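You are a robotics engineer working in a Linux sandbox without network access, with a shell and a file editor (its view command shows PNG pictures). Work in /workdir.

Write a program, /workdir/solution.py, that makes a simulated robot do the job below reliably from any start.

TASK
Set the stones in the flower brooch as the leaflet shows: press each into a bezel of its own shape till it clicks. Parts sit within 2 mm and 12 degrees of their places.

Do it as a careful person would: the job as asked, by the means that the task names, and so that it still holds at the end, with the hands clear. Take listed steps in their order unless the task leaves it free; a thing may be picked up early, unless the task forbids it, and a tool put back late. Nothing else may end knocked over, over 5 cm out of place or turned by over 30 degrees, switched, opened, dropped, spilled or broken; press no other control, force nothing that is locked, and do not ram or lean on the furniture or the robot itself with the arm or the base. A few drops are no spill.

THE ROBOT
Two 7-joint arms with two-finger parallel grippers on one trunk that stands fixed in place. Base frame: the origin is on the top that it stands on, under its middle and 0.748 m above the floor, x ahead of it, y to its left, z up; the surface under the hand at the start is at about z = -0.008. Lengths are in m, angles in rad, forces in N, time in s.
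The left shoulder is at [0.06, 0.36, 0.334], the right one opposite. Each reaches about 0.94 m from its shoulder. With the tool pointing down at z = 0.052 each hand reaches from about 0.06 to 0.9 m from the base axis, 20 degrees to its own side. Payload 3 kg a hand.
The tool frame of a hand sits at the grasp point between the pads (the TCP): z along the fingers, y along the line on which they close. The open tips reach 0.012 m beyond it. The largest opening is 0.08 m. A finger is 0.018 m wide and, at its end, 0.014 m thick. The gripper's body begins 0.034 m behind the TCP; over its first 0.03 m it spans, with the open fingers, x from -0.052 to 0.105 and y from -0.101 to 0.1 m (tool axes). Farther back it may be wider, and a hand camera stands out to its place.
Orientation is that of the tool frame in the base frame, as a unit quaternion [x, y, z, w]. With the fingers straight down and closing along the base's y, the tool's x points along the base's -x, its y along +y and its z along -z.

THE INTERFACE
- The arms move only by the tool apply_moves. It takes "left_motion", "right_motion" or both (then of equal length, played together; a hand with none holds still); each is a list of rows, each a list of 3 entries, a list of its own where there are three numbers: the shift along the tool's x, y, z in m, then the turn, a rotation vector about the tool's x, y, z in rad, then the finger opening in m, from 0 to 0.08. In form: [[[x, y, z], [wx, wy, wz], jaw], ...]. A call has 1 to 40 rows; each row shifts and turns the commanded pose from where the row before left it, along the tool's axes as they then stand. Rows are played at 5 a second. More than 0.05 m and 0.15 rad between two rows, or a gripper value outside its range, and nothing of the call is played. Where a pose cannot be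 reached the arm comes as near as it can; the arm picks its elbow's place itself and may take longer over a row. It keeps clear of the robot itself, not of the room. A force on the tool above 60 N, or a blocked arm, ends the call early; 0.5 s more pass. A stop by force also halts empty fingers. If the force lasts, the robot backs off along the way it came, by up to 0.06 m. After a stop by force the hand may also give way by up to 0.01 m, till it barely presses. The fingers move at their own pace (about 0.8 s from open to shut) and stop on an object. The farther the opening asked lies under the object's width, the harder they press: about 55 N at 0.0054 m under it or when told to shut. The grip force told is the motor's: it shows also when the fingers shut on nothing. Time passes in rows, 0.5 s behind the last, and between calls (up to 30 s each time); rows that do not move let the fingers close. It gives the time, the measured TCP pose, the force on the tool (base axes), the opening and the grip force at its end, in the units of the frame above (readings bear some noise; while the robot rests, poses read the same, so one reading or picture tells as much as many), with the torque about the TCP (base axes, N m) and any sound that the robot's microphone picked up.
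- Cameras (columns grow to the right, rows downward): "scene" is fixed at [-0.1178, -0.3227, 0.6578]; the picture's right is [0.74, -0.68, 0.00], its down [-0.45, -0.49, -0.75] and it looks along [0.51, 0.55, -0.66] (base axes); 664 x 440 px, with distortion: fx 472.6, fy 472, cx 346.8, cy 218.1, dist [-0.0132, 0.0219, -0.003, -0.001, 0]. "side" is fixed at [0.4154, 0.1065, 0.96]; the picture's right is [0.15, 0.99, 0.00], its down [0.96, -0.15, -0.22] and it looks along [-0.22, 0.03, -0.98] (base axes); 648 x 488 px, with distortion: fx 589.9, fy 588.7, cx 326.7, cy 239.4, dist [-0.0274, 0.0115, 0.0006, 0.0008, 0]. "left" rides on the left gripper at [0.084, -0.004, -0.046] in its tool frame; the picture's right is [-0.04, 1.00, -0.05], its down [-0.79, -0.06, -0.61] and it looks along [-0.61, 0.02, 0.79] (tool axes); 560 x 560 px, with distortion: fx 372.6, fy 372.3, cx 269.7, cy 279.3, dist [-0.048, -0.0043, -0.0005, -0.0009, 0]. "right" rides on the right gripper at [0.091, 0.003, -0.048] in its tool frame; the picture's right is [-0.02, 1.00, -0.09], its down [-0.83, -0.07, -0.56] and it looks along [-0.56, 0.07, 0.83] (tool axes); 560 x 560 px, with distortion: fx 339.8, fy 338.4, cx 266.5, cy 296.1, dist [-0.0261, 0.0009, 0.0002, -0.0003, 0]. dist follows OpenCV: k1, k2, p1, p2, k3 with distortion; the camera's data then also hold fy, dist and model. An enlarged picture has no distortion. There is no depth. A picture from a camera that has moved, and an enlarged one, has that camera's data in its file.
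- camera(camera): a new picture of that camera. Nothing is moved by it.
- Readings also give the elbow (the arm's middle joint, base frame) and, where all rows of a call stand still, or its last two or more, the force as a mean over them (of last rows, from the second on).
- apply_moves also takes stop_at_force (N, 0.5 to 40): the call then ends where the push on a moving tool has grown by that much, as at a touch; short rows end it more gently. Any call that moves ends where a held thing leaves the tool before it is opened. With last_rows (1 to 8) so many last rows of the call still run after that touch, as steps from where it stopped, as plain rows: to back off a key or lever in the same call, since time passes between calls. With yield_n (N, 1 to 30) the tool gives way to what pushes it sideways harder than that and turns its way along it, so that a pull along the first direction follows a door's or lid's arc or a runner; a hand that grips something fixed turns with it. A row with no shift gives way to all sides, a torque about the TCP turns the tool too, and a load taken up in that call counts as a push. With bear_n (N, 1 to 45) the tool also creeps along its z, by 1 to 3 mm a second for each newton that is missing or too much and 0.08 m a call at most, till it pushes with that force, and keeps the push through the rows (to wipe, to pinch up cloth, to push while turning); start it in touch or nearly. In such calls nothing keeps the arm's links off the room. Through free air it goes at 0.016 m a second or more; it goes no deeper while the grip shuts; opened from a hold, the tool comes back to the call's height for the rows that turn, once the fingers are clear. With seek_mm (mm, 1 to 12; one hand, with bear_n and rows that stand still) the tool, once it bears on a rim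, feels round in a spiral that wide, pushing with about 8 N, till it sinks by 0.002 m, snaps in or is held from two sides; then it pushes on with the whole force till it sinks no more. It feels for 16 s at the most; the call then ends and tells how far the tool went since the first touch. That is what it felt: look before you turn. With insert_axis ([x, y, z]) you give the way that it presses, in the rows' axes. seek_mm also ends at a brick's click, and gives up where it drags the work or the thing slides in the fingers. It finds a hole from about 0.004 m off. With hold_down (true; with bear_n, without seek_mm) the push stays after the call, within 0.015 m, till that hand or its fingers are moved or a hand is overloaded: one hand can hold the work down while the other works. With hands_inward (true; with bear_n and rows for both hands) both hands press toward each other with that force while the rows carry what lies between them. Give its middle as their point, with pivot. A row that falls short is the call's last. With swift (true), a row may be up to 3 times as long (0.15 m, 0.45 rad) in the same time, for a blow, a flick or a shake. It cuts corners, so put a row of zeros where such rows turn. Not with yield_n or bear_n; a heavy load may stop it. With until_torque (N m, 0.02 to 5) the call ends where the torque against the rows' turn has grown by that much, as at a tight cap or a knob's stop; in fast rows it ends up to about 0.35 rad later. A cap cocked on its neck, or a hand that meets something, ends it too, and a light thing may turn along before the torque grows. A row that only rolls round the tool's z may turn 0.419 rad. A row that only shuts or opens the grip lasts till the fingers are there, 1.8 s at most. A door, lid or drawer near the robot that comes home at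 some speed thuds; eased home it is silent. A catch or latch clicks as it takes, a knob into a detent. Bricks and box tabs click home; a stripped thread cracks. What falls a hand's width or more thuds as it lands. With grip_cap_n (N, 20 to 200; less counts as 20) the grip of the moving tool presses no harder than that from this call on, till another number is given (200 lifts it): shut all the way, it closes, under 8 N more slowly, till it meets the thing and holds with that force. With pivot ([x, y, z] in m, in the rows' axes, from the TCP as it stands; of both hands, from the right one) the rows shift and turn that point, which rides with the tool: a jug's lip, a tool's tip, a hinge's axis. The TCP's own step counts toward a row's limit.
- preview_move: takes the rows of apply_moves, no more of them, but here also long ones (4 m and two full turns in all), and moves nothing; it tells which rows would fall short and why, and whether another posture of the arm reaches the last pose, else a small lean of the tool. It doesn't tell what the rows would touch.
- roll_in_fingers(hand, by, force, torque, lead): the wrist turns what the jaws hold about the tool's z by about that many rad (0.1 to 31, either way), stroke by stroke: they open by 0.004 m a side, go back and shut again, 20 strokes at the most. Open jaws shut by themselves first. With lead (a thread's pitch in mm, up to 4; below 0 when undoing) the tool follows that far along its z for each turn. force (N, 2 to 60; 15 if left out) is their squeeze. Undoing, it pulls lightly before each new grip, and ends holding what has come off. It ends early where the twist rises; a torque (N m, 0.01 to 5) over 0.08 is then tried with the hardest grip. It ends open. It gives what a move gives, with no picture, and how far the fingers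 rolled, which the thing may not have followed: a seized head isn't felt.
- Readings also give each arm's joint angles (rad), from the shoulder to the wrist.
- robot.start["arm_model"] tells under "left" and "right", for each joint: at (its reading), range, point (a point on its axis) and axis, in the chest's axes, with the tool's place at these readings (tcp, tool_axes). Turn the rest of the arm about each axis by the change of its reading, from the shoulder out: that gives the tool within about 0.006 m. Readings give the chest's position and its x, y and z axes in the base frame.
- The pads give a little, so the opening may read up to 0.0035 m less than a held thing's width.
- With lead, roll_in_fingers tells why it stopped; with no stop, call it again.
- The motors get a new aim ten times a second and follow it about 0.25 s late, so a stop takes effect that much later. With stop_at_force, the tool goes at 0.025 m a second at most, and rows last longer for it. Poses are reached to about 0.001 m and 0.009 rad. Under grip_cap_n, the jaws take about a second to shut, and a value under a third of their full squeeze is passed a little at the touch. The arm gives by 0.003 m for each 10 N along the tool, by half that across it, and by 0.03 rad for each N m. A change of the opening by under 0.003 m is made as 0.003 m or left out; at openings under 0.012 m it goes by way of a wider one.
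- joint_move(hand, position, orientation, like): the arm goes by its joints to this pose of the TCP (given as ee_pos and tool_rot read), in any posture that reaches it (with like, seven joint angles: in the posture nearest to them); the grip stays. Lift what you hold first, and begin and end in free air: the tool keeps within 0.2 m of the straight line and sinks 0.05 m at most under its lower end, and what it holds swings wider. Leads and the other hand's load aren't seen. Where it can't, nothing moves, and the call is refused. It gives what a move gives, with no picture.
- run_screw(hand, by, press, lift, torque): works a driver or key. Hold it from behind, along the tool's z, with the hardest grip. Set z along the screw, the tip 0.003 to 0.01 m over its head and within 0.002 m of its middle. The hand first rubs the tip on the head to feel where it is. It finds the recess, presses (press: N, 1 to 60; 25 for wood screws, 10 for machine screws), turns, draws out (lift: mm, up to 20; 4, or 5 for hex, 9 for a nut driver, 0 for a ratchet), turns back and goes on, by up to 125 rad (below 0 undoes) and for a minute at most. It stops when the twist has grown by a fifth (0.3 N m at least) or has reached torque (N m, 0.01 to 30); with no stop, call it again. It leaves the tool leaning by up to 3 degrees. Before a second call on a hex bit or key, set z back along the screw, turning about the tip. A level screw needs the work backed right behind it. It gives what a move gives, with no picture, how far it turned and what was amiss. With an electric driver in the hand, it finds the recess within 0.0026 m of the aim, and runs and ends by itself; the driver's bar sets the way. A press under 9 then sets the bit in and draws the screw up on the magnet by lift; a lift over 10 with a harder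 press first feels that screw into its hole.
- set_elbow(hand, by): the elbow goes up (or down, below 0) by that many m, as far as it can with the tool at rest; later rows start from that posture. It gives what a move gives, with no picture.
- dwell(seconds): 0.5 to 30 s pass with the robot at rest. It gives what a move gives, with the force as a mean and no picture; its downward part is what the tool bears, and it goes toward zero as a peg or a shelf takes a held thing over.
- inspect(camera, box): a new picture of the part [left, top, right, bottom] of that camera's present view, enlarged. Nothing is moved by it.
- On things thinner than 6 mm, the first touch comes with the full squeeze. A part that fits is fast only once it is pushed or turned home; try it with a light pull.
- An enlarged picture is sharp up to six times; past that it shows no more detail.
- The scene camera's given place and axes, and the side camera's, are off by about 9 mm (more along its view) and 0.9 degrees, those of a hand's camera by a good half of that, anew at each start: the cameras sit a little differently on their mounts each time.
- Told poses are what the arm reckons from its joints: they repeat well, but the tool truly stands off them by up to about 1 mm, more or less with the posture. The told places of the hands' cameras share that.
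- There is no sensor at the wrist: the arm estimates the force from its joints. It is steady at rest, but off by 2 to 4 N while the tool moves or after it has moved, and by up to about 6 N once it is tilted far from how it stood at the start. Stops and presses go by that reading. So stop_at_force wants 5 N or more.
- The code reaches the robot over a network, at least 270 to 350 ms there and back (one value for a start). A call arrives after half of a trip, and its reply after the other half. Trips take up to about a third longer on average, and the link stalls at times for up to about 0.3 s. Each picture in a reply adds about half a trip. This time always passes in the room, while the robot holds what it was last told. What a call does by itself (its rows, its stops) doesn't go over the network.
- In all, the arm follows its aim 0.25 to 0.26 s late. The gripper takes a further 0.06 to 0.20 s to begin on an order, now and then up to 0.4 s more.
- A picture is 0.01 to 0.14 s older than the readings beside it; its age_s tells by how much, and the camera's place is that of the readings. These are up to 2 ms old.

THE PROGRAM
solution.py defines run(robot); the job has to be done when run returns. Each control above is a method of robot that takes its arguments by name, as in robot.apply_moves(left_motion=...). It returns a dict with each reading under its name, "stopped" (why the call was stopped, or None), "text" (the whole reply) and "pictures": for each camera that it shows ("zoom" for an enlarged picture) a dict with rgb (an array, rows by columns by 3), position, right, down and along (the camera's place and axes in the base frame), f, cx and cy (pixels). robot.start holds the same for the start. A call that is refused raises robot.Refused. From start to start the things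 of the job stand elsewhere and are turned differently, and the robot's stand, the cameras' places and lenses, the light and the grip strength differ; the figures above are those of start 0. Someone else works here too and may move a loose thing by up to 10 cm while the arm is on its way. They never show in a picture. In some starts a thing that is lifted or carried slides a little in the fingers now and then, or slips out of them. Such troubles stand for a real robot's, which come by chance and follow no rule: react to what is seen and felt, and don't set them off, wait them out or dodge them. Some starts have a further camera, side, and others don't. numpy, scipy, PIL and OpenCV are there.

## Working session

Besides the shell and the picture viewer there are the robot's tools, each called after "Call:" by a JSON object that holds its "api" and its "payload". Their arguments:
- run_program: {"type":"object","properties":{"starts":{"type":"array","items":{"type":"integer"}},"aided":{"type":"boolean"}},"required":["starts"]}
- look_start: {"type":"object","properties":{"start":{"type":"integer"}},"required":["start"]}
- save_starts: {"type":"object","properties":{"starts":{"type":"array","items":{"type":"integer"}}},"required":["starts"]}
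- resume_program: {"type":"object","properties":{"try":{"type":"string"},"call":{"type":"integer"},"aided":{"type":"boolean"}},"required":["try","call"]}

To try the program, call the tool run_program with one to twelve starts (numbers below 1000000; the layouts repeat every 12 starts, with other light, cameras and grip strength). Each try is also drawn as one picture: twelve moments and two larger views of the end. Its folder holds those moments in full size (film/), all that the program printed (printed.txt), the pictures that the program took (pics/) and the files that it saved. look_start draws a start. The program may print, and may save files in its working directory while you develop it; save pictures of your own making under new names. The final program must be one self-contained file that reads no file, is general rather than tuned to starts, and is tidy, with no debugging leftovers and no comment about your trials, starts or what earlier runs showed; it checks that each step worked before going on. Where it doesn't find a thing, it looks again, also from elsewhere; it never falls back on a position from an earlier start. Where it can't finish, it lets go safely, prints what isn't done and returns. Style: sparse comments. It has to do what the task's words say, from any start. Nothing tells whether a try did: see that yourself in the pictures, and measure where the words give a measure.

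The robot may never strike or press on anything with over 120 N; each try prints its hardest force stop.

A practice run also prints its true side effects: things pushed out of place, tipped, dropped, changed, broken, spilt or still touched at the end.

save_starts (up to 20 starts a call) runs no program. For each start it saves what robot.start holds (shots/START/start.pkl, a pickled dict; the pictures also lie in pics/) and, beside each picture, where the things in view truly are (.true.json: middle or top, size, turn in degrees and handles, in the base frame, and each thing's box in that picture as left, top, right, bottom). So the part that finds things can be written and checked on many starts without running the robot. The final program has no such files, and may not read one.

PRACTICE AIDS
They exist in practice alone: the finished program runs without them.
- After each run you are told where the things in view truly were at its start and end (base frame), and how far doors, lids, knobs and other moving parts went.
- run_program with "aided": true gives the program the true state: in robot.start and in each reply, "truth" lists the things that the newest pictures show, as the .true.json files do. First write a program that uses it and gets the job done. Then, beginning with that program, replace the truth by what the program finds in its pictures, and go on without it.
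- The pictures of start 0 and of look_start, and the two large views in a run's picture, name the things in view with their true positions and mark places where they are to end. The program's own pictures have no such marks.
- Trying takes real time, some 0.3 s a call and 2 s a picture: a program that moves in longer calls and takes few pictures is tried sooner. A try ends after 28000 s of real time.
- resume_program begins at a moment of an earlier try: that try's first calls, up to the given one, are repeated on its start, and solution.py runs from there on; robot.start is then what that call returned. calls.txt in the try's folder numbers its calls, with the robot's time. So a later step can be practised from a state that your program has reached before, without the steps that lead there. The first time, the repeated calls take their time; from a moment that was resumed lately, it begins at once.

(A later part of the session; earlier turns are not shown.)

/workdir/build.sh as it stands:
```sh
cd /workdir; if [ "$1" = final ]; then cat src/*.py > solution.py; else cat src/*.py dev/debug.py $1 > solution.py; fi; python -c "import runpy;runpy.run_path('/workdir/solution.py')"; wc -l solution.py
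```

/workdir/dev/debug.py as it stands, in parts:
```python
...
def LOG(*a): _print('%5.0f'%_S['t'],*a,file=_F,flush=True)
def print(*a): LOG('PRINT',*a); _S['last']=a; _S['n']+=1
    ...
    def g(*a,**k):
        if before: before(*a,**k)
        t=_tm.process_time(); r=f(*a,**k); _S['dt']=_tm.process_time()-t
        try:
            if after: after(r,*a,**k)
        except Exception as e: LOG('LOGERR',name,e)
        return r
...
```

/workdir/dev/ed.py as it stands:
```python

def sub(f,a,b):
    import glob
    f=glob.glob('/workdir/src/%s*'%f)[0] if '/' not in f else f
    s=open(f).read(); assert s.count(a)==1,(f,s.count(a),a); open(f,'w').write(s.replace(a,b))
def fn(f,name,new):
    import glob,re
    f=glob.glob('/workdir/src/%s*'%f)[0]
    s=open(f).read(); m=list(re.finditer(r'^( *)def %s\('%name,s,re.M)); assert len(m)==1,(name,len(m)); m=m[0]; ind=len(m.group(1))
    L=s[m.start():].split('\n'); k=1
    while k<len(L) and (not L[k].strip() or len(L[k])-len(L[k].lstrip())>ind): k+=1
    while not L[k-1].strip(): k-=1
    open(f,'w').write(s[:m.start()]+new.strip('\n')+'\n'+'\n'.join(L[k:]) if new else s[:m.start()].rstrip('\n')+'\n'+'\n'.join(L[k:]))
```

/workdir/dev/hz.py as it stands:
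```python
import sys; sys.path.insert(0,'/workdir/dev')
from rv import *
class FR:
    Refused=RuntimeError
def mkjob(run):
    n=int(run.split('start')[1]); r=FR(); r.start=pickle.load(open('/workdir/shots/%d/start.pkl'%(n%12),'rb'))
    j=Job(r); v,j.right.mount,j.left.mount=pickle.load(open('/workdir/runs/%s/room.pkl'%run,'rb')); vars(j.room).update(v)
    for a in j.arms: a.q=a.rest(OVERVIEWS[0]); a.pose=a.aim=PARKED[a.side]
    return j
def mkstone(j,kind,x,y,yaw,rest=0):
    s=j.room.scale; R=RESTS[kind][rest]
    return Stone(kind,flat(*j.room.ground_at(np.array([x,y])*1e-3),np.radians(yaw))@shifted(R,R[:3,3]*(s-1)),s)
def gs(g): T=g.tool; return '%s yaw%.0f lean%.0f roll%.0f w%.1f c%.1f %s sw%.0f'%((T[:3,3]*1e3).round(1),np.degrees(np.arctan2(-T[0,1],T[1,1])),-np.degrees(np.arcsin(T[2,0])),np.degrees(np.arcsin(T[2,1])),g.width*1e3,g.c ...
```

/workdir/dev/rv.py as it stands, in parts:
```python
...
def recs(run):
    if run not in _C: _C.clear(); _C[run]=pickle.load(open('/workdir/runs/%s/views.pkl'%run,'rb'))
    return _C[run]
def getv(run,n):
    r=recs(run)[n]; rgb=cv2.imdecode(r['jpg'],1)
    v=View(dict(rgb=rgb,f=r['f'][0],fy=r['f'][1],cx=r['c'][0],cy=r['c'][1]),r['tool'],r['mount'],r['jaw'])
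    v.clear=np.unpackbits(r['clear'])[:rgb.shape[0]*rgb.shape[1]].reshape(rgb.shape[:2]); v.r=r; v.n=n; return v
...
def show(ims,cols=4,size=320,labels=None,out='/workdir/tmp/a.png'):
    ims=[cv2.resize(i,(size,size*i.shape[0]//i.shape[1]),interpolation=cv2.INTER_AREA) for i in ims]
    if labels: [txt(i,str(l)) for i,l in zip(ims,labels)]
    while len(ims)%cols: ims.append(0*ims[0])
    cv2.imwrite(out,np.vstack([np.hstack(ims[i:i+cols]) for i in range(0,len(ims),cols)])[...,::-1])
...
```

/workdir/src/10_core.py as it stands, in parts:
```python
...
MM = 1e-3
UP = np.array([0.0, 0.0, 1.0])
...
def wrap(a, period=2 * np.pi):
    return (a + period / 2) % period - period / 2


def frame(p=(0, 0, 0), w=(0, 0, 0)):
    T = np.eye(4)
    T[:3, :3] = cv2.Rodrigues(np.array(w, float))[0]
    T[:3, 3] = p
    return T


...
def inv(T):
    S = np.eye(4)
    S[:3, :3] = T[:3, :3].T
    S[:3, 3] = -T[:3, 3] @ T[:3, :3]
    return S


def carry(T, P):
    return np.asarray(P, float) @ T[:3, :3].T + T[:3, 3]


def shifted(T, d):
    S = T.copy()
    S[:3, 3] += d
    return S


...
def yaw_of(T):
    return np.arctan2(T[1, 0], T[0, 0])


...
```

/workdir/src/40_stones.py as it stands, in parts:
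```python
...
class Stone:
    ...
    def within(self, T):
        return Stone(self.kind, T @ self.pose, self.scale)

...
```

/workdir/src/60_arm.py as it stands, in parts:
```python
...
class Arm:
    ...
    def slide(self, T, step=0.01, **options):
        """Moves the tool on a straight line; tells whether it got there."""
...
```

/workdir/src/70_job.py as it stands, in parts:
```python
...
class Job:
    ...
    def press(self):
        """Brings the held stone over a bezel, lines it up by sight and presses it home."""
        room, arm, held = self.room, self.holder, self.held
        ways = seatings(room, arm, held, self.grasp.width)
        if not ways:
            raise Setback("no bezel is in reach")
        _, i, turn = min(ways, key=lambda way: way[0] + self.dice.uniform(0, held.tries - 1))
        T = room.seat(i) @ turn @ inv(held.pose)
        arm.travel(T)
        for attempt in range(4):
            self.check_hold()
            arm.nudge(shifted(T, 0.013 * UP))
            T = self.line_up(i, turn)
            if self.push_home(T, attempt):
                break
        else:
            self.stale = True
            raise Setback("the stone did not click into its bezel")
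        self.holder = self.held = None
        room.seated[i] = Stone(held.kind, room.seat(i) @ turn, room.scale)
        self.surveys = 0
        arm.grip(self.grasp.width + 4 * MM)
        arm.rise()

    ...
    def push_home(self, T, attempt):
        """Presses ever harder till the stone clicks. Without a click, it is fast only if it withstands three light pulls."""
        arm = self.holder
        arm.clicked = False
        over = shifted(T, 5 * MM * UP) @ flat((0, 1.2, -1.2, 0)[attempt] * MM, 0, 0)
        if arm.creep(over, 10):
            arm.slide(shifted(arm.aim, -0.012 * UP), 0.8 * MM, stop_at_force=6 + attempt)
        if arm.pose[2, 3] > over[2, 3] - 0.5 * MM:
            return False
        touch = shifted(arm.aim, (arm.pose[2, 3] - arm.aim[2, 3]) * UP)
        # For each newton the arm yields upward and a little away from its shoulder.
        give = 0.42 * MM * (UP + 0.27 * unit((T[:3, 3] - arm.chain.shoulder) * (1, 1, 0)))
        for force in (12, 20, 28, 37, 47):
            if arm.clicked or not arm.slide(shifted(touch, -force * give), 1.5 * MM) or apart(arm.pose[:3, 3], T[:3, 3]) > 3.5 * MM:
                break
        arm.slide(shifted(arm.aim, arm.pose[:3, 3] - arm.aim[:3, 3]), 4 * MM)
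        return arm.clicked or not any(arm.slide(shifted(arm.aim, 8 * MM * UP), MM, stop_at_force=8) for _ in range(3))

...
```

View /workdir/runs/033_start2/film.png

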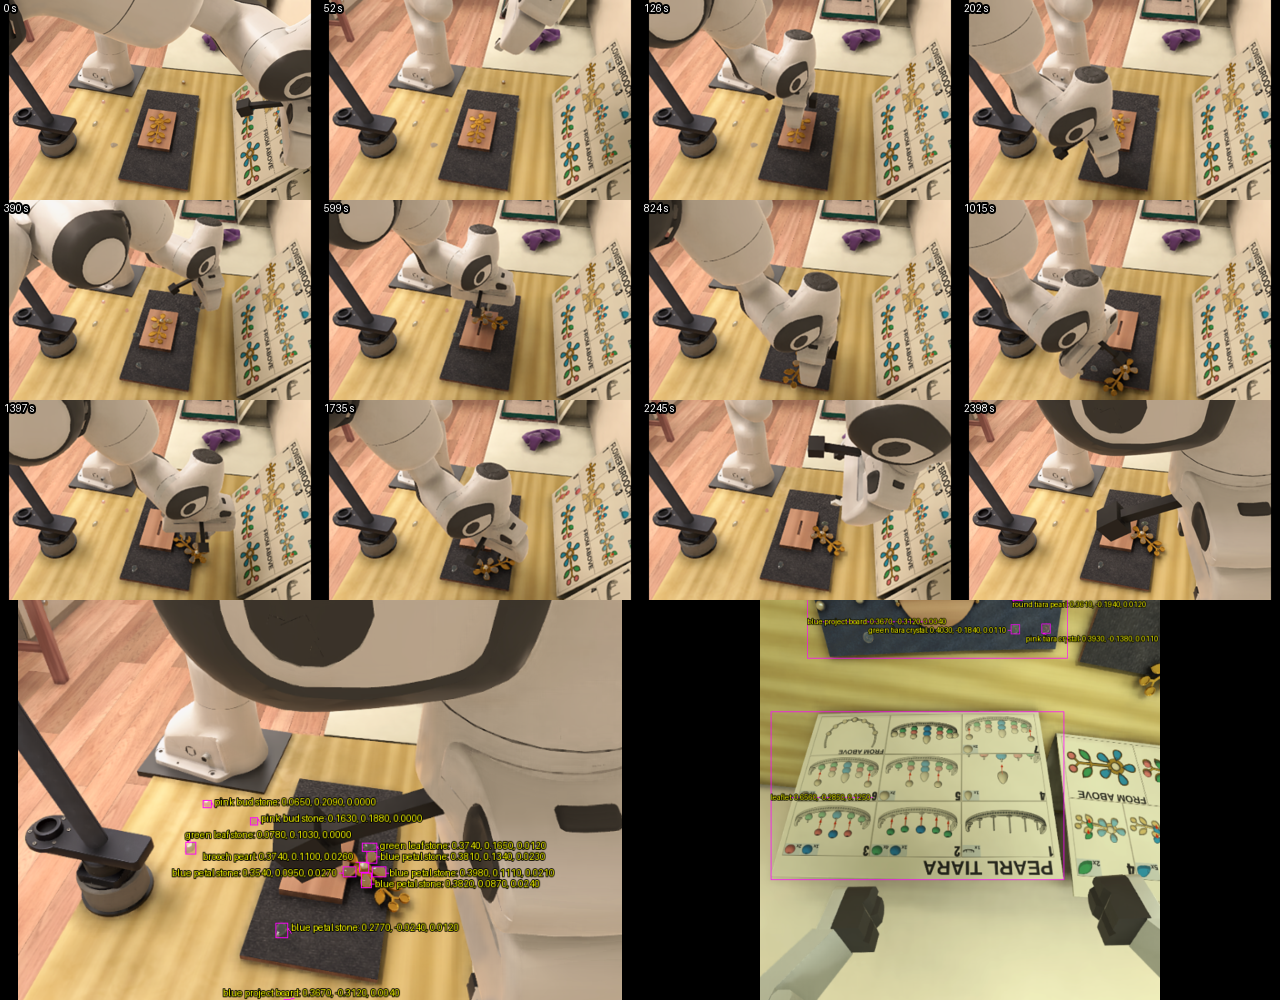

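```bash
cd /workdir && cat > tmp/t8.py <<'EOF'
exec(open('dev/hz.py').read())
import os,re
for f in sorted(glob.glob('runs/0*/views.pkl')):
    run=f.split('/')[1]
    if not (run[:3] in('016','019','020','021') or '026'<=run[:3]<='031'): continue
    R=recs(run)
    if not R or 'truth' not in R[0]: continue
    rel=[];B=[]
    last={};moves=[]
    for n,r in enumerate(R):
        tr=r['truth']; fr=[t for t in tr if t['name']=='brooch frame']; bo=[t for t in tr if t['name']=='black project board']
        if fr and r.get('block') is not None and n>14:
            rel.append(np.r_[carry(inv(r['block']),fr[0]['centre'])[:2]*1e3,np.degrees(wrap(np.radians(fr[0]['yaw'])-yaw_of(r['block'])))]); B.append(r['block'][:2,3]*1e3)
    if rel:
        rel=np.array(rel); print(run,len(rel),'mean',rel.mean(0).round(1),'ptp',np.ptp(rel,axis=0).round(1),'block ptp',np.ptp(B,axis=0).round(1),flush=True)
EOF
python tmp/t8.py
```

```text
016_start0 131 mean [ 2.  -0.6  0.1] ptp [3.  2.5 1.1] block ptp [2.9 6.3]
016_start1 174 mean [ 1.5 -0.6 -0.1] ptp [5.1 1.9 1.3] block ptp [5.8 4.3]
016_start11 115 mean [ 2.  -0.3  0.3] ptp [2.  1.7 0.1] block ptp [1.5 1.1]
016_start18 125 mean [1.8 0.  0.1] ptp [0.7 1.5 1. ] block ptp [0.9 1.1]
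016_start19 83 mean [ 1.4 -0.7  0.2] ptp [2.5 1.4 1.1] block ptp [2.  4.8]
016_start2 87 mean [ 2.  -0.5 -0.2] ptp [2.9 1.9 1.4] block ptp [ 5.  10.6]
016_start21 169 mean [ 1.7 -0.4 -0.1] ptp [1.3 1.5 1.1] block ptp [1.1 1.7]
016_start4 81 mean [ 1.6 -0.1 -0. ] ptp [1.7 1.6 2.1] block ptp [1.6 3.3]
016_start5 103 mean [ 1.8 -0.1 -0. ] ptp [1.4 1.7 0.3] block ptp [1.6 1.5]
016_start8 75 mean [1.2 0.3 0.1] ptp [1.8 1.3 2. ] block ptp [0.5 0.9]
019_start10 174 mean [ 2.1 -0.6  0.1] ptp [2.5 0.9 2.1] block ptp [1.  2.2]
019_start11 113 mean [1.1 0.3 0.3] ptp [1.5 1.5 1. ] block ptp [1.4 1.1]
019_start18 112 mean [1.2 0.4 0.3] ptp [1.9 1.1 0.1] block ptp [1.1 1.4]
019_start3 84 mean [ 1.1  0.4 -0.1] ptp [1.2 1.7 1.1] block ptp [0.7 0.6]
019_start5 124 mean [1.6 0.2 0.4] ptp [1.5 1.3 1.1] block ptp [0.7 0.6]
019_start7 80 mean [ 0.5 -0.7  0.2] ptp [1.7 1.4 2. ] block ptp [0.4 1.2]
020_start11 454 mean [ 1.  -0.4  0.2] ptp [3.2 1.9 1. ] block ptp [1.4 3.1]
020_start3 242 mean [ 1.5 -0.1  0.2] ptp [1.2 1.5 1. ] block ptp [0.5 1.2]
020_start4 381 mean [ 1.  -0.1 -0. ] ptp [1.3 1.5 1. ] block ptp [0.7 0.5]
020_start9 234 mean [ 1.7 -0.  -0.6] ptp [2.  1.3 2.1] block ptp [2.4 4.9]
021_start11 83 mean [1.4 0.  0.1] ptp [1.4 1.5 1.1] block ptp [0.7 0.5]
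021_start36 96 mean [ 0.8 -0.1  0.1] ptp [1.1 1.8 0.1] block ptp [0.9 0.5]
021_start37 113 mean [ 1.2 -0.4 -0.1] ptp [1.6 1.5 1. ] block ptp [0.9 0.6]
021_start38 101 mean [ 0.8 -0.2 -0. ] ptp [2.  2.3 1.2] block ptp [1.2 1.5]
021_start40 115 mean [ 1.5 -0.1  0.1] ptp [1.6 2.1 1.1] block ptp [1.1 1.5]
021_start44 150 mean [ 1.4  0.1 -0.2] ptp [1.6 2.2 1.1] block ptp [0.8 1.1]
026_start48 157 mean [ 1.  -0.5 -0.1] ptp [1.6 0.8 2.1] block ptp [0.8 0.9]
026_start49 164 mean [ 1.  -0.4  0.4] ptp [2.2 1.8 1.1] block ptp [1.2 1.7]
026_start50 79 mean [ 1.6 -0.5 -0.1] ptp [1.2 2.3 1.1] block ptp [1.4 0.6]
026_start51 78 mean [1.2 0.2 0.3] ptp [1.7 1.1 1. ] block ptp [1.1 1.2]
026_start52 110 mean [ 1.  -0.  -0.3] ptp [1.5 1.5 2.1] block ptp [0.8 0.6]
026_start53 168 mean [1.7 0.1 0.2] ptp [2.1 1.8 0.1] block ptp [1.1 1.4]
026_start54 124 mean [0.8 0.  0.2] ptp [1.3 1.6 1. ] block ptp [0.7 0.8]
026_start55 108 mean [-0.  -0.3  0.4] ptp [1.2 1.6 2. ] block ptp [0.8 1.2]
026_start56 79 mean [ 1.1 -0.3 -0.3] ptp [1.1 0.6 1. ] block ptp [0.5 0.7]
026_start57 78 mean [ 2.1 -0.1 -0. ] ptp [1.2 2.  1.9] block ptp [0.9 0.6]
026_start58 102 mean [ 1.6 -0.9 -0.4] ptp [1.5 1.6 1.1] block ptp [1.2 0.9]
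026_start59 124 mean [ 1.1 -0.4  0.3] ptp [1.5 1.1 2. ] block ptp [0.7 0.6]
027_start60 122 mean [ 0.9 -0.2 -0.2] ptp [1.8 0.6 2. ] block ptp [0.5 0.8]
027_start61 81 mean [0.6 0.6 0.2] ptp [2.3 1.1 2. ] block ptp [1. 1.]
027_start62 82 mean [ 1.1  0.9 -0.2] ptp [1.7 1.9 1.1] block ptp [1.3 1.4]
027_start63 106 mean [ 0.9  0.2 -0. ] ptp [2.1 1.5 1.1] block ptp [0.9 1.2]
027_start64 81 mean [ 0.9  0.5 -0. ] ptp [1.6 1.4 0.1] block ptp [0.5 0.8]
027_start65 146 mean [ 1.5 -0.2  0.1] ptp [2.5 1.5 1.1] block ptp [2.1 1.3]
027_start66 132 mean [ 0.9 -0.2  0.1] ptp [1.3 1.5 1.1] block ptp [0.8 0.5]
027_start67 81 mean [0.9 0.  0.3] ptp [1.8 1.2 1.1] block ptp [0.5 0.8]
027_start68 99 mean [ 1.1 -0.  -0.2] ptp [1.2 1.6 1. ] block ptp [0.9 0.5]
027_start69 97 mean [ 1.4 -0.3  0.1] ptp [1.6 1.5 1.1] block ptp [0.8 0.9]
027_start70 74 mean [ 1.1 -0.3  0.1] ptp [1.9 1.2 1.1] block ptp [1. 1.]
027_start71 132 mean [ 0.9 -0.6  0.3] ptp [1.9 0.8 1.1] block ptp [0.7 0.9]
028_start71 209 mean [0.6 0.1 0.2] ptp [1.7 1.5 1.5] block ptp [1.2 1.2]
028_start83 119 mean [ 0.8  0.1 -0.1] ptp [1.7 1.3 1.1] block ptp [0.9 0.9]
029_start107 129 mean [-0.4  0.1  0.4] ptp [1.9 2.1 1. ] block ptp [0.4 0.9]
029_start119 145 mean [ 0.8 -0.1  0.3] ptp [2.2 1.7 0.3] block ptp [1.4 1.7]
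029_start77 117 mean [ 1.2 -0.1  0. ] ptp [1.4 2.  0.2] block ptp [1.1 1.2]
029_start78 89 mean [ 0.9 -0.3  0.3] ptp [1.5 1.6 0.1] block ptp [0.9 1.2]
029_start82 106 mean [ 0.8 -0.9 -0.1] ptp [1.5 1.7 2. ] block ptp [0.8 0.7]
029_start95 169 mean [ 1.  -0.5  0.3] ptp [1.7 2.6 0.9] block ptp [0.7 1. ]
030_start107 100 mean [0.3 0.3 0.3] ptp [2.5 0.6 2.5] block ptp [0.7 2.4]
030_start131 174 mean [ 1.5 -0.2 -0.4] ptp [1.4 1.8 1.1] block ptp [0.9 0.5]
030_start143 117 mean [ 0.5 -0.5  0.4] ptp [2.  1.7 0.4] block ptp [1.5 1.1]
030_start155 135 mean [ 0.9 -0.   0.3] ptp [1.7 1.8 2. ] block ptp [0.7 1.6]
031_start131 93 mean [ 1.2 -0.2  0.1] ptp [1.4 1.8 1. ] block ptp [1.1 0.8]
031_start167 143 mean [1.8 0.5 0.3] ptp [1.3 1.5 0.5] block ptp [0.7 0.5]
```

```bash
cd /workdir && cat > tmp/t9.py <<'EOF'
exec(open('dev/hz.py').read())
run='033_start2'; R=recs(run)
ns=[n for n,r in enumerate(R) if r['by']=='survey' and r['point'] is not None and np.linalg.norm(r['point']-r['block'][:3,3])<.004]
print(ns)
show([getv(run,n).rgb for n in (ns[0],ns[-1],ns[-3])],3,520)
EOF
python tmp/t9.py
```

```text
[14, 90, 133, 189, 274, 359, 411, 473, 558, 643, 728, 804, 843, 919, 995]
```

View /workdir/tmp/a.png

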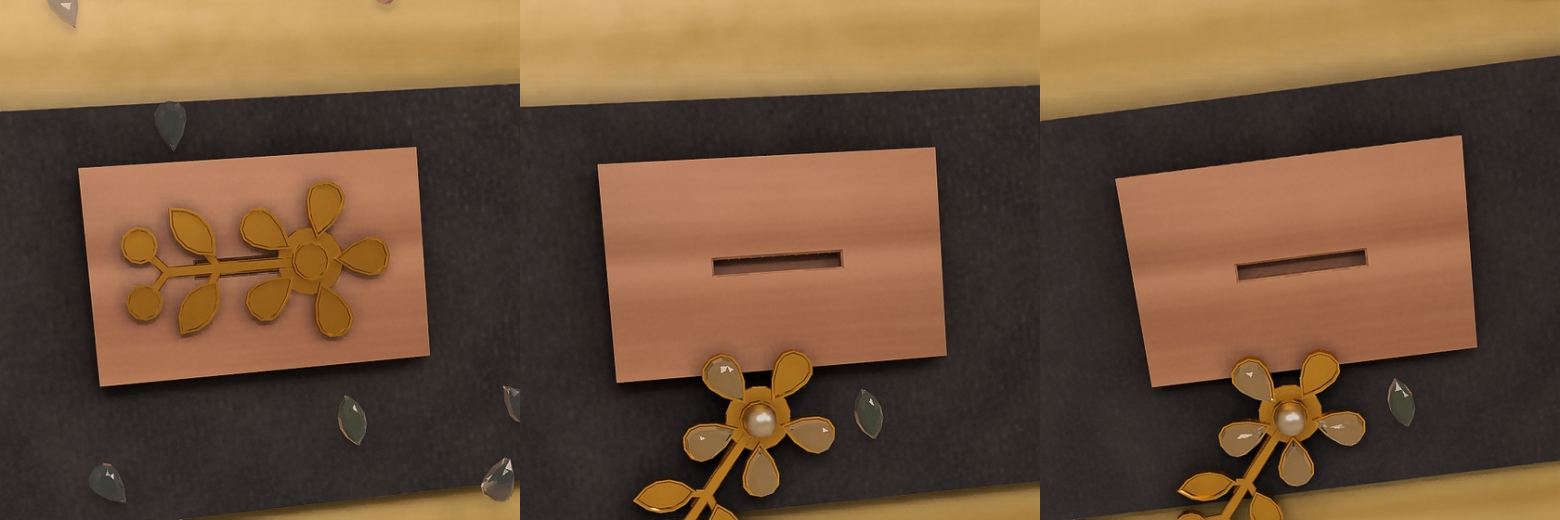

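```bash
cd /workdir && grep -l -w pop runs/0[12]*/log.txt runs/03[01]*/log.txt; cat > tmp/e.py <<'EOF'
exec(open('dev/ed.py').read())
sub('70','"""Presses ever harder till the stone clicks. Without a click, it is fast only if it withstands three light pulls."""','"""Lowers the stone till it touches, then presses ever harder; tells whether it clicked."""')
sub('70','''0.5 * MM:
            return False
        touch =''','''0.5 * MM:
            return arm.clicked
        touch =''')
sub('70','''        return arm.clicked or not any(arm.slide(shifted(arm.aim, 8 * MM * UP), MM, stop_at_force=8) for _ in range(3))''','''        return arm.clicked''')
sub('70','''            if self.push_home(T, attempt):
                break
''','''            if self.push_home(T, attempt):
                break
            arm.slide(shifted(arm.aim, 8 * MM * UP), 2 * MM)
''')
EOF
python tmp/e.py; sed -n '/def press/,/# -- all of them/p' src/70_job.py
cat > dev/inj.py <<'EOF'

_pick=Job.pick
def _pick2(j,arm,stone,g):
    n=len(j.room.seated); d={0:2.2,2:1.8,5:2.0,6:1.8,7:2.2,8:1.8,9:2.2}.get(n,0)
    if g.square and d and n not in _S.setdefault('done',[]):
        _S['done'].append(n); LOG('INJECT deep',d); g=g._replace(tool=shifted(g.tool,-d*MM*UP))
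        _pick(j,arm,stone,g); t=j.held.tries; j.held=j.held.within(frame((0,0,.8*d*MM))); j.held.tries=t
    else: _pick(j,arm,stone,g)
Job.pick=_pick2
EOF
sh build.sh dev/inj.py
```

```text
runs/016_start8/log.txt
    def press(self):
        """Brings the held stone over a bezel, lines it up by sight and presses it home."""
        room, arm, held = self.room, self.holder, self.held
        ways = seatings(room, arm, held, self.grasp.width)
        if not ways:
            raise Setback("no bezel is in reach")
        _, i, turn = min(ways, key=lambda way: way[0] + self.dice.uniform(0, held.tries - 1))
        T = room.seat(i) @ turn @ inv(held.pose)
        arm.travel(T)
        for attempt in range(4):
            self.check_hold()
            arm.nudge(shifted(T, 0.013 * UP))
            T = self.line_up(i, turn)
            if self.push_home(T, attempt):
                break
            arm.slide(shifted(arm.aim, 8 * MM * UP), 2 * MM)
        else:
            self.stale = True
            raise Setback("the stone did not click into its bezel")
        self.holder = self.held = None
        room.seated[i] = Stone(held.kind, room.seat(i) @ turn, room.scale)
        self.surveys = 0
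        arm.grip(self.grasp.width + 4 * MM)
        arm.rise()

    def line_up(self, i, turn):
        """The tool pose that puts the held stone, as it now sits in the fingers, into bezel i."""
        arm = self.holder
        expected = self.held.within(arm.pose)
        wide, close = arm.look(), arm.look(expected.middle, 0.022)
        self.check_hold()
        expected = self.held.within(close.tool)
        stone = in_fingers(expected, close)
        wide.hide(stone.corners)
        block = self.track_block(wide, 6 * MM)
        if block is None:
            self.stale = True
            raise Setback("the brooch is not where it was")
        slid = np.linalg.norm(stone.middle - expected.middle)
        if stone.quality < 0.55 - 0.1 * self.held.tries or stone.tilt > 0.14 or slid > 2.8 * MM:
            raise Setback("the stone has shifted in the fingers")
        seat = self.room.seat(i, block) @ turn
        twist = wrap(yaw_of(seat) - yaw_of(stone.pose))
        tool = shifted(arm.aim, close.tool[:3, 3] - arm.aim[:3, 3])
        return flat(*seat[:3, 3], twist * (abs(twist) > 0.02)) @ frame(-stone.pose[:3, 3]) @ tool

    def push_home(self, T, attempt):
        """Lowers the stone till it touches, then presses ever harder; tells whether it clicked."""
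        arm = self.holder
        arm.clicked = False
        over = shifted(T, 5 * MM * UP) @ flat((0, 1.2, -1.2, 0)[attempt] * MM, 0, 0)
        if arm.creep(over, 10):
            arm.slide(shifted(arm.aim, -0.012 * UP), 0.8 * MM, stop_at_force=6 + attempt)
        if arm.pose[2, 3] > over[2, 3] - 0.5 * MM:
            return arm.clicked
        touch = shifted(arm.aim, (arm.pose[2, 3] - arm.aim[2, 3]) * UP)
        # For each newton the arm yields upward and a little away from its shoulder.
        give = 0.42 * MM * (UP + 0.27 * unit((T[:3, 3] - arm.chain.shoulder) * (1, 1, 0)))
        for force in (12, 20, 28, 37, 47):
            if arm.clicked or not arm.slide(shifted(touch, -force * give), 1.5 * MM) or apart(arm.pose[:3, 3], T[:3, 3]) > 3.5 * MM:
                break
        arm.slide(shifted(arm.aim, arm.pose[:3, 3] - arm.aim[:3, 3]), 4 * MM)
        return arm.clicked

    # -- all of them
1828 solution.py
```

Call:
{"api": "run_program", "payload": {"starts": [82,14], "aided": true}}

```text
start 82: the program ran to its end; ended at 915 s after 605 calls; force stops 0; side effects: none; picture: runs/034_start82/film.png
truly, at the start (base frame, m): blue petal stone middle [0.28, 0.397, 0.01], turned 148.0 degrees; blue petal stone middle [0.392, 0.561, -0.002], turned -68.0 degrees; blue petal stone middle [0.344, 0.147, 0.01], turned -32.0 degrees; blue petal stone middle [0.459, 0.334, 0.01], turned 103.0 degrees; blue petal stone middle [0.263, 0.235, 0.01], turned 91.0 degrees; green leaf stone middle [0.405, 0.471, 0.01], turned 75.0 degrees; green leaf stone middle [0.182, 0.158, -0.002], turned 109.0 degrees; pink bud stone middle [0.381, 0.395, 0.01], turned 159.0 degrees; pink bud stone middle [0.484, 0.188, -0.002], turned 3.0 degrees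; brooch pearl middle [0.273, 0.334, 0.011], turned -177.0 degrees; leaflet middle [0.569, -0.153, 0.129], turned -108.0 degrees; pink tiara crystal middle [0.376, 0.051, 0.01], turned -62.0 degrees; leaflet middle [0.706, 0.336, 0.129], turned -102.0 degrees; green tiara crystal middle [0.366, 0.002, 0.01], turned -82.0 degrees; round tiara pearl middle [0.321, 0.011, 0.011], turned -102.0 degrees; round tiara pearl middle [0.287, 0.066, 0.011], turned -102.0 degrees
truly, at the end (base frame, m): blue petal stone middle [0.349, 0.348, 0.026], turned -103.0 degrees; blue petal stone middle [0.323, 0.338, 0.026], turned -32.0 degrees; blue petal stone middle [0.325, 0.309, 0.026], turned 41.0 degrees; blue petal stone middle [0.368, 0.327, 0.026], turned -175.0 degrees; blue petal stone middle [0.353, 0.302, 0.026], turned 113.0 degrees; green leaf stone middle [0.315, 0.277, 0.026], turned -154.0 degrees; green leaf stone middle [0.348, 0.269, 0.026], turned 126.0 degrees; pink bud stone middle [0.313, 0.253, 0.026], turned -163.0 degrees; pink bud stone middle [0.338, 0.247, 0.027], turned 19.0 degrees; brooch pearl middle [0.344, 0.325, 0.027], turned 47.0 degrees; leaflet middle [0.569, -0.153, 0.129], turned -108.0 degrees; large blue tiara crystal middle [0.318, -0.236, 0.011], turned -42.0 degrees
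('all stones are set',) prints 3 views 158 cpu 89

start 14: the program ran to its end; ended at 2096 s after 1569 calls; force stops 1, the hardest at 60 N; side effects: none; picture: runs/034_start14/film.png
truly, at the start (base frame, m): blue petal stone middle [0.23, 0.081, 0.012], turned 5.0 degrees; blue petal stone middle [0.365, 0.25, 0.012], turned -140.0 degrees; blue petal stone middle [0.396, 0.046, 0.012], turned 40.0 degrees; blue petal stone middle [0.173, 0.034, 0.0], turned 23.0 degrees; blue petal stone middle [0.403, 0.24, 0.012], turned 159.0 degrees; green leaf stone middle [0.078, 0.103, 0.0], turned -107.0 degrees; green leaf stone middle [0.37, 0.164, 0.012], turned -169.0 degrees; pink bud stone middle [0.065, 0.209, 0.0], turned 35.0 degrees; pink bud stone middle [0.163, 0.188, 0.0], turned -154.0 degrees; brooch pearl middle [0.33, 0.387, 0.001], turned 2.0 degrees; leaflet middle [0.632, 0.162, 0.125], turned -85.0 degrees; leaflet middle [0.656, -0.285, 0.125], turned -78.0 degrees; purple cloth middle [0.433, 0.727, 0.018], its own corners [[0.423, 0.737, -0.005], [0.403, 0.629, 0.007], [0.395, 0.681, 0.051], [0.497, 0.846, -0.005]], 26% lying open; pink tiara crystal middle [0.393, -0.138, 0.011], turned -38.0 degrees; green tiara crystal middle [0.403, -0.184, 0.011], turned -58.0 degrees
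truly, at the end (base frame, m): blue petal stone middle [0.402, 0.046, 0.016], turned 164.0 degrees; blue petal stone middle [0.356, 0.044, 0.026], turned 19.0 degrees; blue petal stone middle [0.392, 0.073, 0.018], turned -123.0 degrees; blue petal stone middle [0.379, 0.028, 0.022], turned 93.0 degrees; blue petal stone middle [0.364, 0.072, 0.024], turned -52.0 degrees; green leaf stone middle [0.393, 0.107, 0.016], turned 42.0 degrees; green leaf stone middle [0.314, 0.092, 0.026], turned -37.0 degrees; pink bud stone middle [0.065, 0.209, 0.0], turned 35.0 degrees; pink bud stone middle [0.163, 0.188, 0.0], turned -154.0 degrees; brooch pearl middle [0.379, 0.053, 0.022], turned 126.0 degrees; leaflet middle [0.656, -0.285, 0.125], turned -78.0 degrees; purple cloth middle [0.433, 0.727, 0.018], its own corners [[0.423, 0.737, -0.005], [0.403, 0.629, 0.007], [0.395, 0.681, 0.051], [0.497, 0.846, -0.005]], 26% lying open; green tiara crystal middle [0.403, -0.184, 0.011], turned -58.0 degrees; round tiara pearl middle [0.361, -0.194, 0.012], turned -78.0 degrees; pink tiara crystal middle [0.393, -0.138, 0.011], turned -38.0 degrees; blue project board middle [0.367, -0.312, 0.004], turned -78.0 degrees
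('not set: leaf, bud, bud',) prints 22 views 695 cpu 308
```

```bash
cd /workdir && grep -E "INJECT|PUSH|PRINT|  !|SETDOWN" runs/034_start14/log.txt | sed 's/  */ /g; s/\[ /[/g' | cut -c1-330 | head -32; echo ======; grep -E "INJECT|PUSH|PRINT|  !" runs/034_start82/log.txt | sed 's/  */ /g; s/\[ /[/g' | cut -c1-300; grep -w pop runs/016_start8/log.txt | cut -c1-400
```

```text
 89 INJECT deep 2.2
 127 PUSH False [0 0 1][-0.2 -0.5 4.6] [0 0 0][0.5 0.2 5.8] [3 1 1][1. 0.2 0.3]! [4 0 10][1.1 0.3 0. ] [4 -2 17][1.2 0.4 -0.1] [3 0 22][1.1 0.5 -0.7] [3 -1 31][1.1 0.5 -0.7] [3 -3 39][1.1 0.6 -0.7] [4 1 2][1. 0.4 -0.6]
 145 PUSH False [0 0 0][-0.9 -0.9 5.3] [0 0 0][-0.9 -0.8 5.4] [0 0 1][-1.4 0.5 1.6]! [0 1 10][-1.4 0.4 1.6] [0 0 16][-1. 0.8 1.4] [1 -1 22][-0.7 0.5 1. ] [1 -2 28][-0.5 0.6 0.4] [0 -1 37][-0.2 0.8 -0.6] [0 0 3][0.3 1.1 -0.2]
 148 PRINT pearl: the stone has shifted in the fingers
 148 SETDOWN [272.1 -26.6 23. ] yaw-0 lean0 roll0 pearl [271.3 -26.6 13. ] yaw0 tilt0 q0.00
 192 PUSH True [2 0 -1][0.2 0.5 5.2] [2 1 -1][-0.2 -0.2 5.7] [2 0 1][-0.2 -0.1 1.4]! [0 0 11][-0.2 0.1 1.2] [1 -1 15][-0.3 -0.2 0.3] snap [2 0 0][-0.3 -0.2 0.3]
 231 PUSH True [1 0 1][-0.3 -0.2 5.5] [1 0 1][0.4 0.6 4.5] [1 0 1][0.2 0.6 1.6]! [0 -1 11][0.4 0.5 1.3] [0 -1 15][0.2 0.1 0.3] snap [1 0 0][0.2 0.1 0.4]
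 242 INJECT deep 1.8
 269 PUSH True [0 0 0][-0.1 -0.5 4.6] [0 0 0][0.1 -0.5 4.8] [0 0 2][0.3 0.2 1.7]! [-1 -3 12][0.4 0.4 1.5] [-1 -2 16][0.5 -0. 0.1] snap [0 -1 4][0.6 0.2 0.2]
 307 PUSH True [2 0 0][0. 0. 5.6] [1 0 0][0. 0.2 4.6] [1 0 1][-0.1 0.4 1. ]! [1 -2 10][-0.4 0.6 0.7] [0 -1 15][-0.3 0. -0.2] snap [3 2 -1][-0.4 -0.4 -0.2]
 350 PUSH True [0 1 -1][-0.2 0.7 6. ] [1 1 -1][0.7 -0.3 4.5] [1 0 1][0.6 0.5 1.1]! [0 0 10][0.3 0.2 0.6] [0 0 15][0.2 0.1 -0.5] snap [1 0 2][-0. -0.1 -0.4]
 362 INJECT deep 2.0
 380 PRINT petal: the stone has shifted in the fingers
 380 SETDOWN [273.8 -29.6 22.4] yaw120 lean0 roll0 petal [271.9 -26.3 12. ] yaw120 tilt0 q0.00
 429 PUSH True [1 0 0][0.2 0. 5.4] [1 0 0][-0.7 0.7 4.7] [1 1 1][-0.4 0.8 1.8]! [0 0 10][-0.5 0.6 1.5] [-1 -1 15][-0.6 0.3 0.4] snap [3 2 0][-0.4 -0.3 0.6]
 439 INJECT deep 1.8
 471 PUSH True [1 0 0][-0.5 0.2 5.4] [1 0 0][-0.5 -0.1 5.4] [1 -1 2][-0.2 0.2 0.4]! [0 -1 12][-0.1 0.1 0.2] [0 -2 20][-0. 0.1 0.1] [0 -3 26][-0.1 0.1 -0. ] [0 -4 35][-0.1 0.2 -0.1] snap [1 -1 1][0.1 0.2 -0. ]
 484 INJECT deep 2.2
 516 PUSH False [1 0 0][-0.3 0.3 4.7] [1 1 0][-0.1 0.3 4.9] [1 0 1][0.2 0.4 1.5]! [-1 0 11][0.3 0.5 1.3] [-1 -1 16][0.2 0.2 0.6] [-1 -2 24][0.2 0.3 0.5] [-1 -4 33][0.3 0.3 0.5] [-1 -5 42][0.3 0.3 0.5] [1 0 3][0.4 0.5 0.6]
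 534 PUSH False [1 -1 0][-0.3 0.2 4.5] [1 -1 0][-0.8 1.1 5.5] [1 -1 1][-0.7 1. 1. ]! [1 -3 12][-0.8 1. 0.8] [1 -2 16][-0.6 0.9 0.1] [1 -4 25][-0.7 0.9 -0. ] [1 -6 34][-0.7 1. -0. ] [3 -5 42][-0.7 1. -0. ] [2 -2 4][-1.1 1.3 0.1]
 536 ! right None snap F [2. 0.7 -1.1] at [309.8 92.1 44.1] w 0.0109
 552 PUSH False [1 0 -1][0.7 -0.6 5.1] [1 0 1][1.1 -0.1 0.3] pop! [0 -2 12][0.7 -0.4 0.3] [-1 -1 18][0.7 -0.4 0.2] [0 -2 25][0.7 -0.4 0.2] [0 -4 34][0.7 -0.3 0.2] [-1 -5 43][0.7 -0.3 0.2] [1 0 1][0.6 -0.4 0.4]
 553 ! right None snap F [1.1 0.4 -1.1] at [311.1 90.5 45. ] w 0.0109
 570 PUSH False [1 0 0][0.2 -0.3 4.8] [1 0 0][-0.6 0.2 4.7] [1 -2 2][1. -0.2 0.9]! [2 -5 12][0.9 -0.3 0.7] [2 -6 19][0.9 -0.2 0.7] [2 -6 23][0.6 -0.2 -0.1] [1 -6 32][0.6 -0.2 -0.1] [0 -7 40][0.6 -0.1 -0.2] [2 -3 1][0.6 0.2 -0.1]
 572 PRINT leaf: the stone did not click into its bezel
 572 SETDOWN [370.3 -19.2 22.7] yaw-0 lean0 roll0 leaf [370.4 -19.2 12. ] yaw0 tilt0 q0.00
 578 ! right F-stop None F [1.7 0.4 0.7] at [370.6 -18.7 29.5] w 0.0111
 609 PRINT leaf: no stone shows where one was expected
 737 PUSH False [1 0 0][-0.8 0.5 5.5] [0 1 1][0.3 0.2 5.3] [1 0 1][1. -0.1 0.3]! [0 -2 12][1. 0. 0.2] [-1 -2 18][1. 0. 0.1] [0 -2 22][0.8 0.1 -0.9] [1 -3 28][1.1 0.3 -2. ] [1 -4 37][1.1 0.3 -2.1] [1 0 1][1.1 0.5 -1.9]
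 740 PRINT leaf: the stone has shifted in the fingers
 740 SETDOWN [399.5 -45.2 24.3] yaw-0 lean2 roll0 leaf [399.8 -45.2 12.1] yaw0 tilt0 q0.00
 749 ! right F-stop None F [0.7 1. 0.6] at [400.2 -45.2 28.4] w 0.0109
======
 87 INJECT deep 2.2
 124 PUSH False [1 1 1][0.1 -0. 5.4] [1 1 1][0.1 -0. 5.2] [0 0 2][0.2 0.5 1.3]! [0 0 8][0. 0.6 1.1] [-2 -1 14][0.1 0.5 1. ] [-1 0 12][0.3 0.3 1.2] [-2 -1 24][0.1 0.2 0.7] [-2 -2 30][0.1 0.2 0.7] [0 0 0][0. -0. 0.8]
 126 ! right None snap F [1.1 0.1 -2.2] at [345.6 329.2 42. ] w 0.0125
 127 PRINT pearl: the stone has shifted in the fingers
 132 ! right None pop F [0.2 1.9 -0.5] at [290.1 172.6 64.5] w 0.0125
 175 PUSH True [1 0 1][0.5 -0.2 4.9] [1 0 0][-0.5 0.6 4.9] [1 -1 1][-0.3 0.9 1.8]! [0 0 8][-0.4 0.3 1.8] [0 2 13][-0.4 0.2 1.7] [0 0 18][-0.5 -0.1 0.5] snap [1 2 0][-0.5 -0.6 0.7]
 215 PUSH True [1 0 1][-0.6 -0.1 4.5] [0 1 0][0.4 -0.7 5.8] [1 0 1][0.7 -0.1 1.5]! [-1 0 9][0.7 -0. 1.3] [0 1 14][0.7 -0.1 1.1] [-1 1 18][0. -0.5 0.4] snap [0 1 1][0. -0.6 0.5]
 228 INJECT deep 1.8
 258 PUSH True [0 0 1][0.6 -0.4 3.8] [1 0 0][-0.3 0.2 5.8] [1 0 2][-0.5 1.1 1. ]! [0 0 8][-0.2 0.6 0.7] [0 -1 14][-0.5 0.9 0.6] [0 0 20][-0.7 0.5 -0.4] snap [1 2 2][-0.6 0.5 -0.3]
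 273 PRINT petal: no stone shows where one was expected
 354 PUSH True [2 0 1][-0.1 -0.3 4.3] [2 0 1][-0.1 -0.2 4.5] [0 -1 3][0.3 0.1 1.9]! [0 0 10][-0.1 -0.2 1.6] [0 -1 15][-0. -0. 1.4] [0 0 17][0.1 -0.4 0.1] snap [1 3 2][-0.1 -0.7 0.2]
 438 PUSH True [1 0 1][-0.4 -0.6 4.9] [0 1 1][0.2 0.2 5. ] [0 0 1][-0.1 0.3 2.1]! [0 0 8][-0.1 0.5 1.9] [-1 1 12][0. 0.5 1.8] [-1 0 17][0.1 0.3 0.7] snap [0 0 3][0.2 0.6 0.7]
 492 INJECT deep 2.0
 524 PUSH True [0 0 1][0.1 0.4 4.9] [1 0 1][0.4 1. 1.1]! [0 1 8][0.1 0.3 0.7] [0 1 13][0.4 0.4 0.6] [0 0 18][0.5 0.6 0.1] snap [1 2 1][0.5 0.3 0.1]
 539 INJECT deep 1.8
 573 PUSH False [2 -1 1][-0.5 -0.7 5.1] [1 0 1][0.4 0. 5.3] [1 2 2][0.5 0.5 1.6]! [1 2 9][0.5 0.8 1.4] [1 3 13][0.6 0.7 1.3] [1 4 18][0.2 0.3 0.8] [0 2 24][0.2 0.3 0.8] [0 1 31][0.2 0.3 0.7] [0 3 0][0. -0.2 0.9]
 589 PUSH False [1 1 1][0.7 -0.8 4.9] [1 0 2][0.5 -0.4 1.8]! [0 2 10][0.6 -0.8 1.6] [0 2 14][0.7 -0.8 1.5] [0 3 19][1. -0.6 0.8] [0 2 26][1. -0.6 0.7] [-1 2 33][1. -0.7 0.7] [0 3 3][1. -0.8 0.9]
 590 ! right None snap F [0.2 1.4 -1.5] at [350.1 269.8 41.1] w 0.0105
 607 PUSH False [1 0 -1][-1. 1. 4.5] [1 0 0][-1.1 1. 4.7] [0 2 2][-0.6 1.5 0.9] pop! [1 2 10][-1. 1.3 0.7] [1 4 14][-0.9 1.2 -0.3] [1 3 21][-0.9 1.2 -0.3] [1 2 28][-0.9 1.2 -0.4] [0 1 35][-0.9 1.2 -0.4] [2 3 4][-0.9 1.2 -0.2]
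 609 ! right None snap F [0.8 0.7 -2. ] at [348.1 268.3 41. ] w 0.0105
 622 PUSH True [0 1 0][-0.7 0.7 4.6] [0 1 0][0.4 0. 5.6] [0 2 2][-0.3 0.5 1.2] pop! [0 3 9][-0.2 0.4 0.9] [1 2 14][-0.3 0.4 0.8] [0 4 18][-0.3 0.5 0.3] snap [1 4 0][-0.3 0.2 0.4]
 677 INJECT deep 2.2
 713 PUSH False [1 0 1][0.9 -0.4 4.8] [1 0 1][-0.2 0.2 5.2] [-1 1 0][0.2 0.6 1.7]! [-1 1 8][-0. 0.3 1.5] [0 3 12][-0. 0.2 1.4] [0 0 19][-0.1 0.1 1.2] [-1 -1 26][-0.1 0.1 1.1] [0 0 32][-0.1 0.1 1.1] [1 1 3][-0.5 -0.5 1.8]
 731 PUSH True [1 1 1][-0.7 -0.2 4.9] [1 1 0][-0.7 -0.2 5. ] [1 1 1][-1. -0.1 1.8]! [2 2 9][-1.2 -0.4 1.7] [1 3 13][-1.1 -0. 1.6] [0 -2 20][-0.8 -0.3 1.4] [0 -2 26][-0.7 -0.3 1.4] [2 0 32][-0.7 -0.3 1.3] snap [3 3 2][-0.6 -0.2 1.4]
 741 INJECT deep 1.8
 773 PUSH False [0 1 1][0.4 -0.3 5.8] [0 1 1][0.5 -0.4 4.3] [2 1 1][0.5 0.9 1.3]! [1 1 9][0.1 0.5 1.1] [-1 1 15][-0.2 0.1 1. ] [-1 0 22][-0.2 0.1 1. ] [-1 -1 28][-0.1 0.2 0.9] [-1 -1 36][-0.1 0.2 0.8] [2 3 2][-0.6 -0.6 0.9]
 791 PUSH False [0 1 1][-0.8 -0.2 5.5] [1 1 1][-0.9 -0.1 5.3] [2 1 1][-0.7 -0.1 0.9]! [3 2 9][-0.8 -0.4 0.6] [4 2 14][-0.8 -0.4 0.6] [4 1 19][-0.8 -0.4 0.5] [2 0 26][-0.8 -0.5 0.4] [2 -1 33][-1. -0.3 0.4] [4 4 1][-1.1 -0.4 0.9]
 810 PUSH False [0 1 1][1.7 1.2 5. ] [0 1 1][1. 0.4 4.9] [0 1 2][1.4 1.2 1.1]! [0 1 10][1. 0.8 0.9] [0 1 16][1.2 0.9 0.8] [-1 0 21][1.3 0.9 0.7] [1 2 27][1.4 0.9 0.6] [0 0 34][1.4 0.9 0.6] [0 0 4][0.9 -0. 0.9]
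 828 PUSH True [1 1 0][0.4 0.7 5.2] [2 1 0][-0.3 -0.3 5.5] [1 1 1][0.1 0.6 0.8]! [1 0 10][-0.2 0.2 0.6] [1 2 14][0. -0. 0.7] [-1 -1 22][0.1 -0.1 0.6] [-1 -2 27][0.1 -0. 0.5] [0 -2 35][0.2 -0. 0.4] snap [2 3 1][0.1 -0.4 0.9] pop
 875 INJECT deep 2.2
 909 PUSH True [1 1 0][0.3 -0.6 4.8] [1 0 0][-0.8 0. 5. ] [1 1 1][-0.3 0.8 1.3]! [1 2 8][-0.6 0. 1. ] [0 0 14][-0.4 0.3 0.5] [0 -1 21][-0.4 0.3 0.4] [0 -2 28][-0.3 0.3 0.3] [1 -1 34][-0.4 0.3 0.3] [2 3 3][-0.5 0.3 0.6] snap
 915 PRINT all stones are set
  139 PUSH True [-1 -1 -2][-0.5 -0.2  5.2] [-1 -1 -2][ 0.9 -0.1  5.2] [-1  0 -2][1.2 0.6 3.4]! [-3  3  8][-0.4 -1.7  1.1] snap [-1  1 -2][-1.3 -2.3  1.1] pop
```

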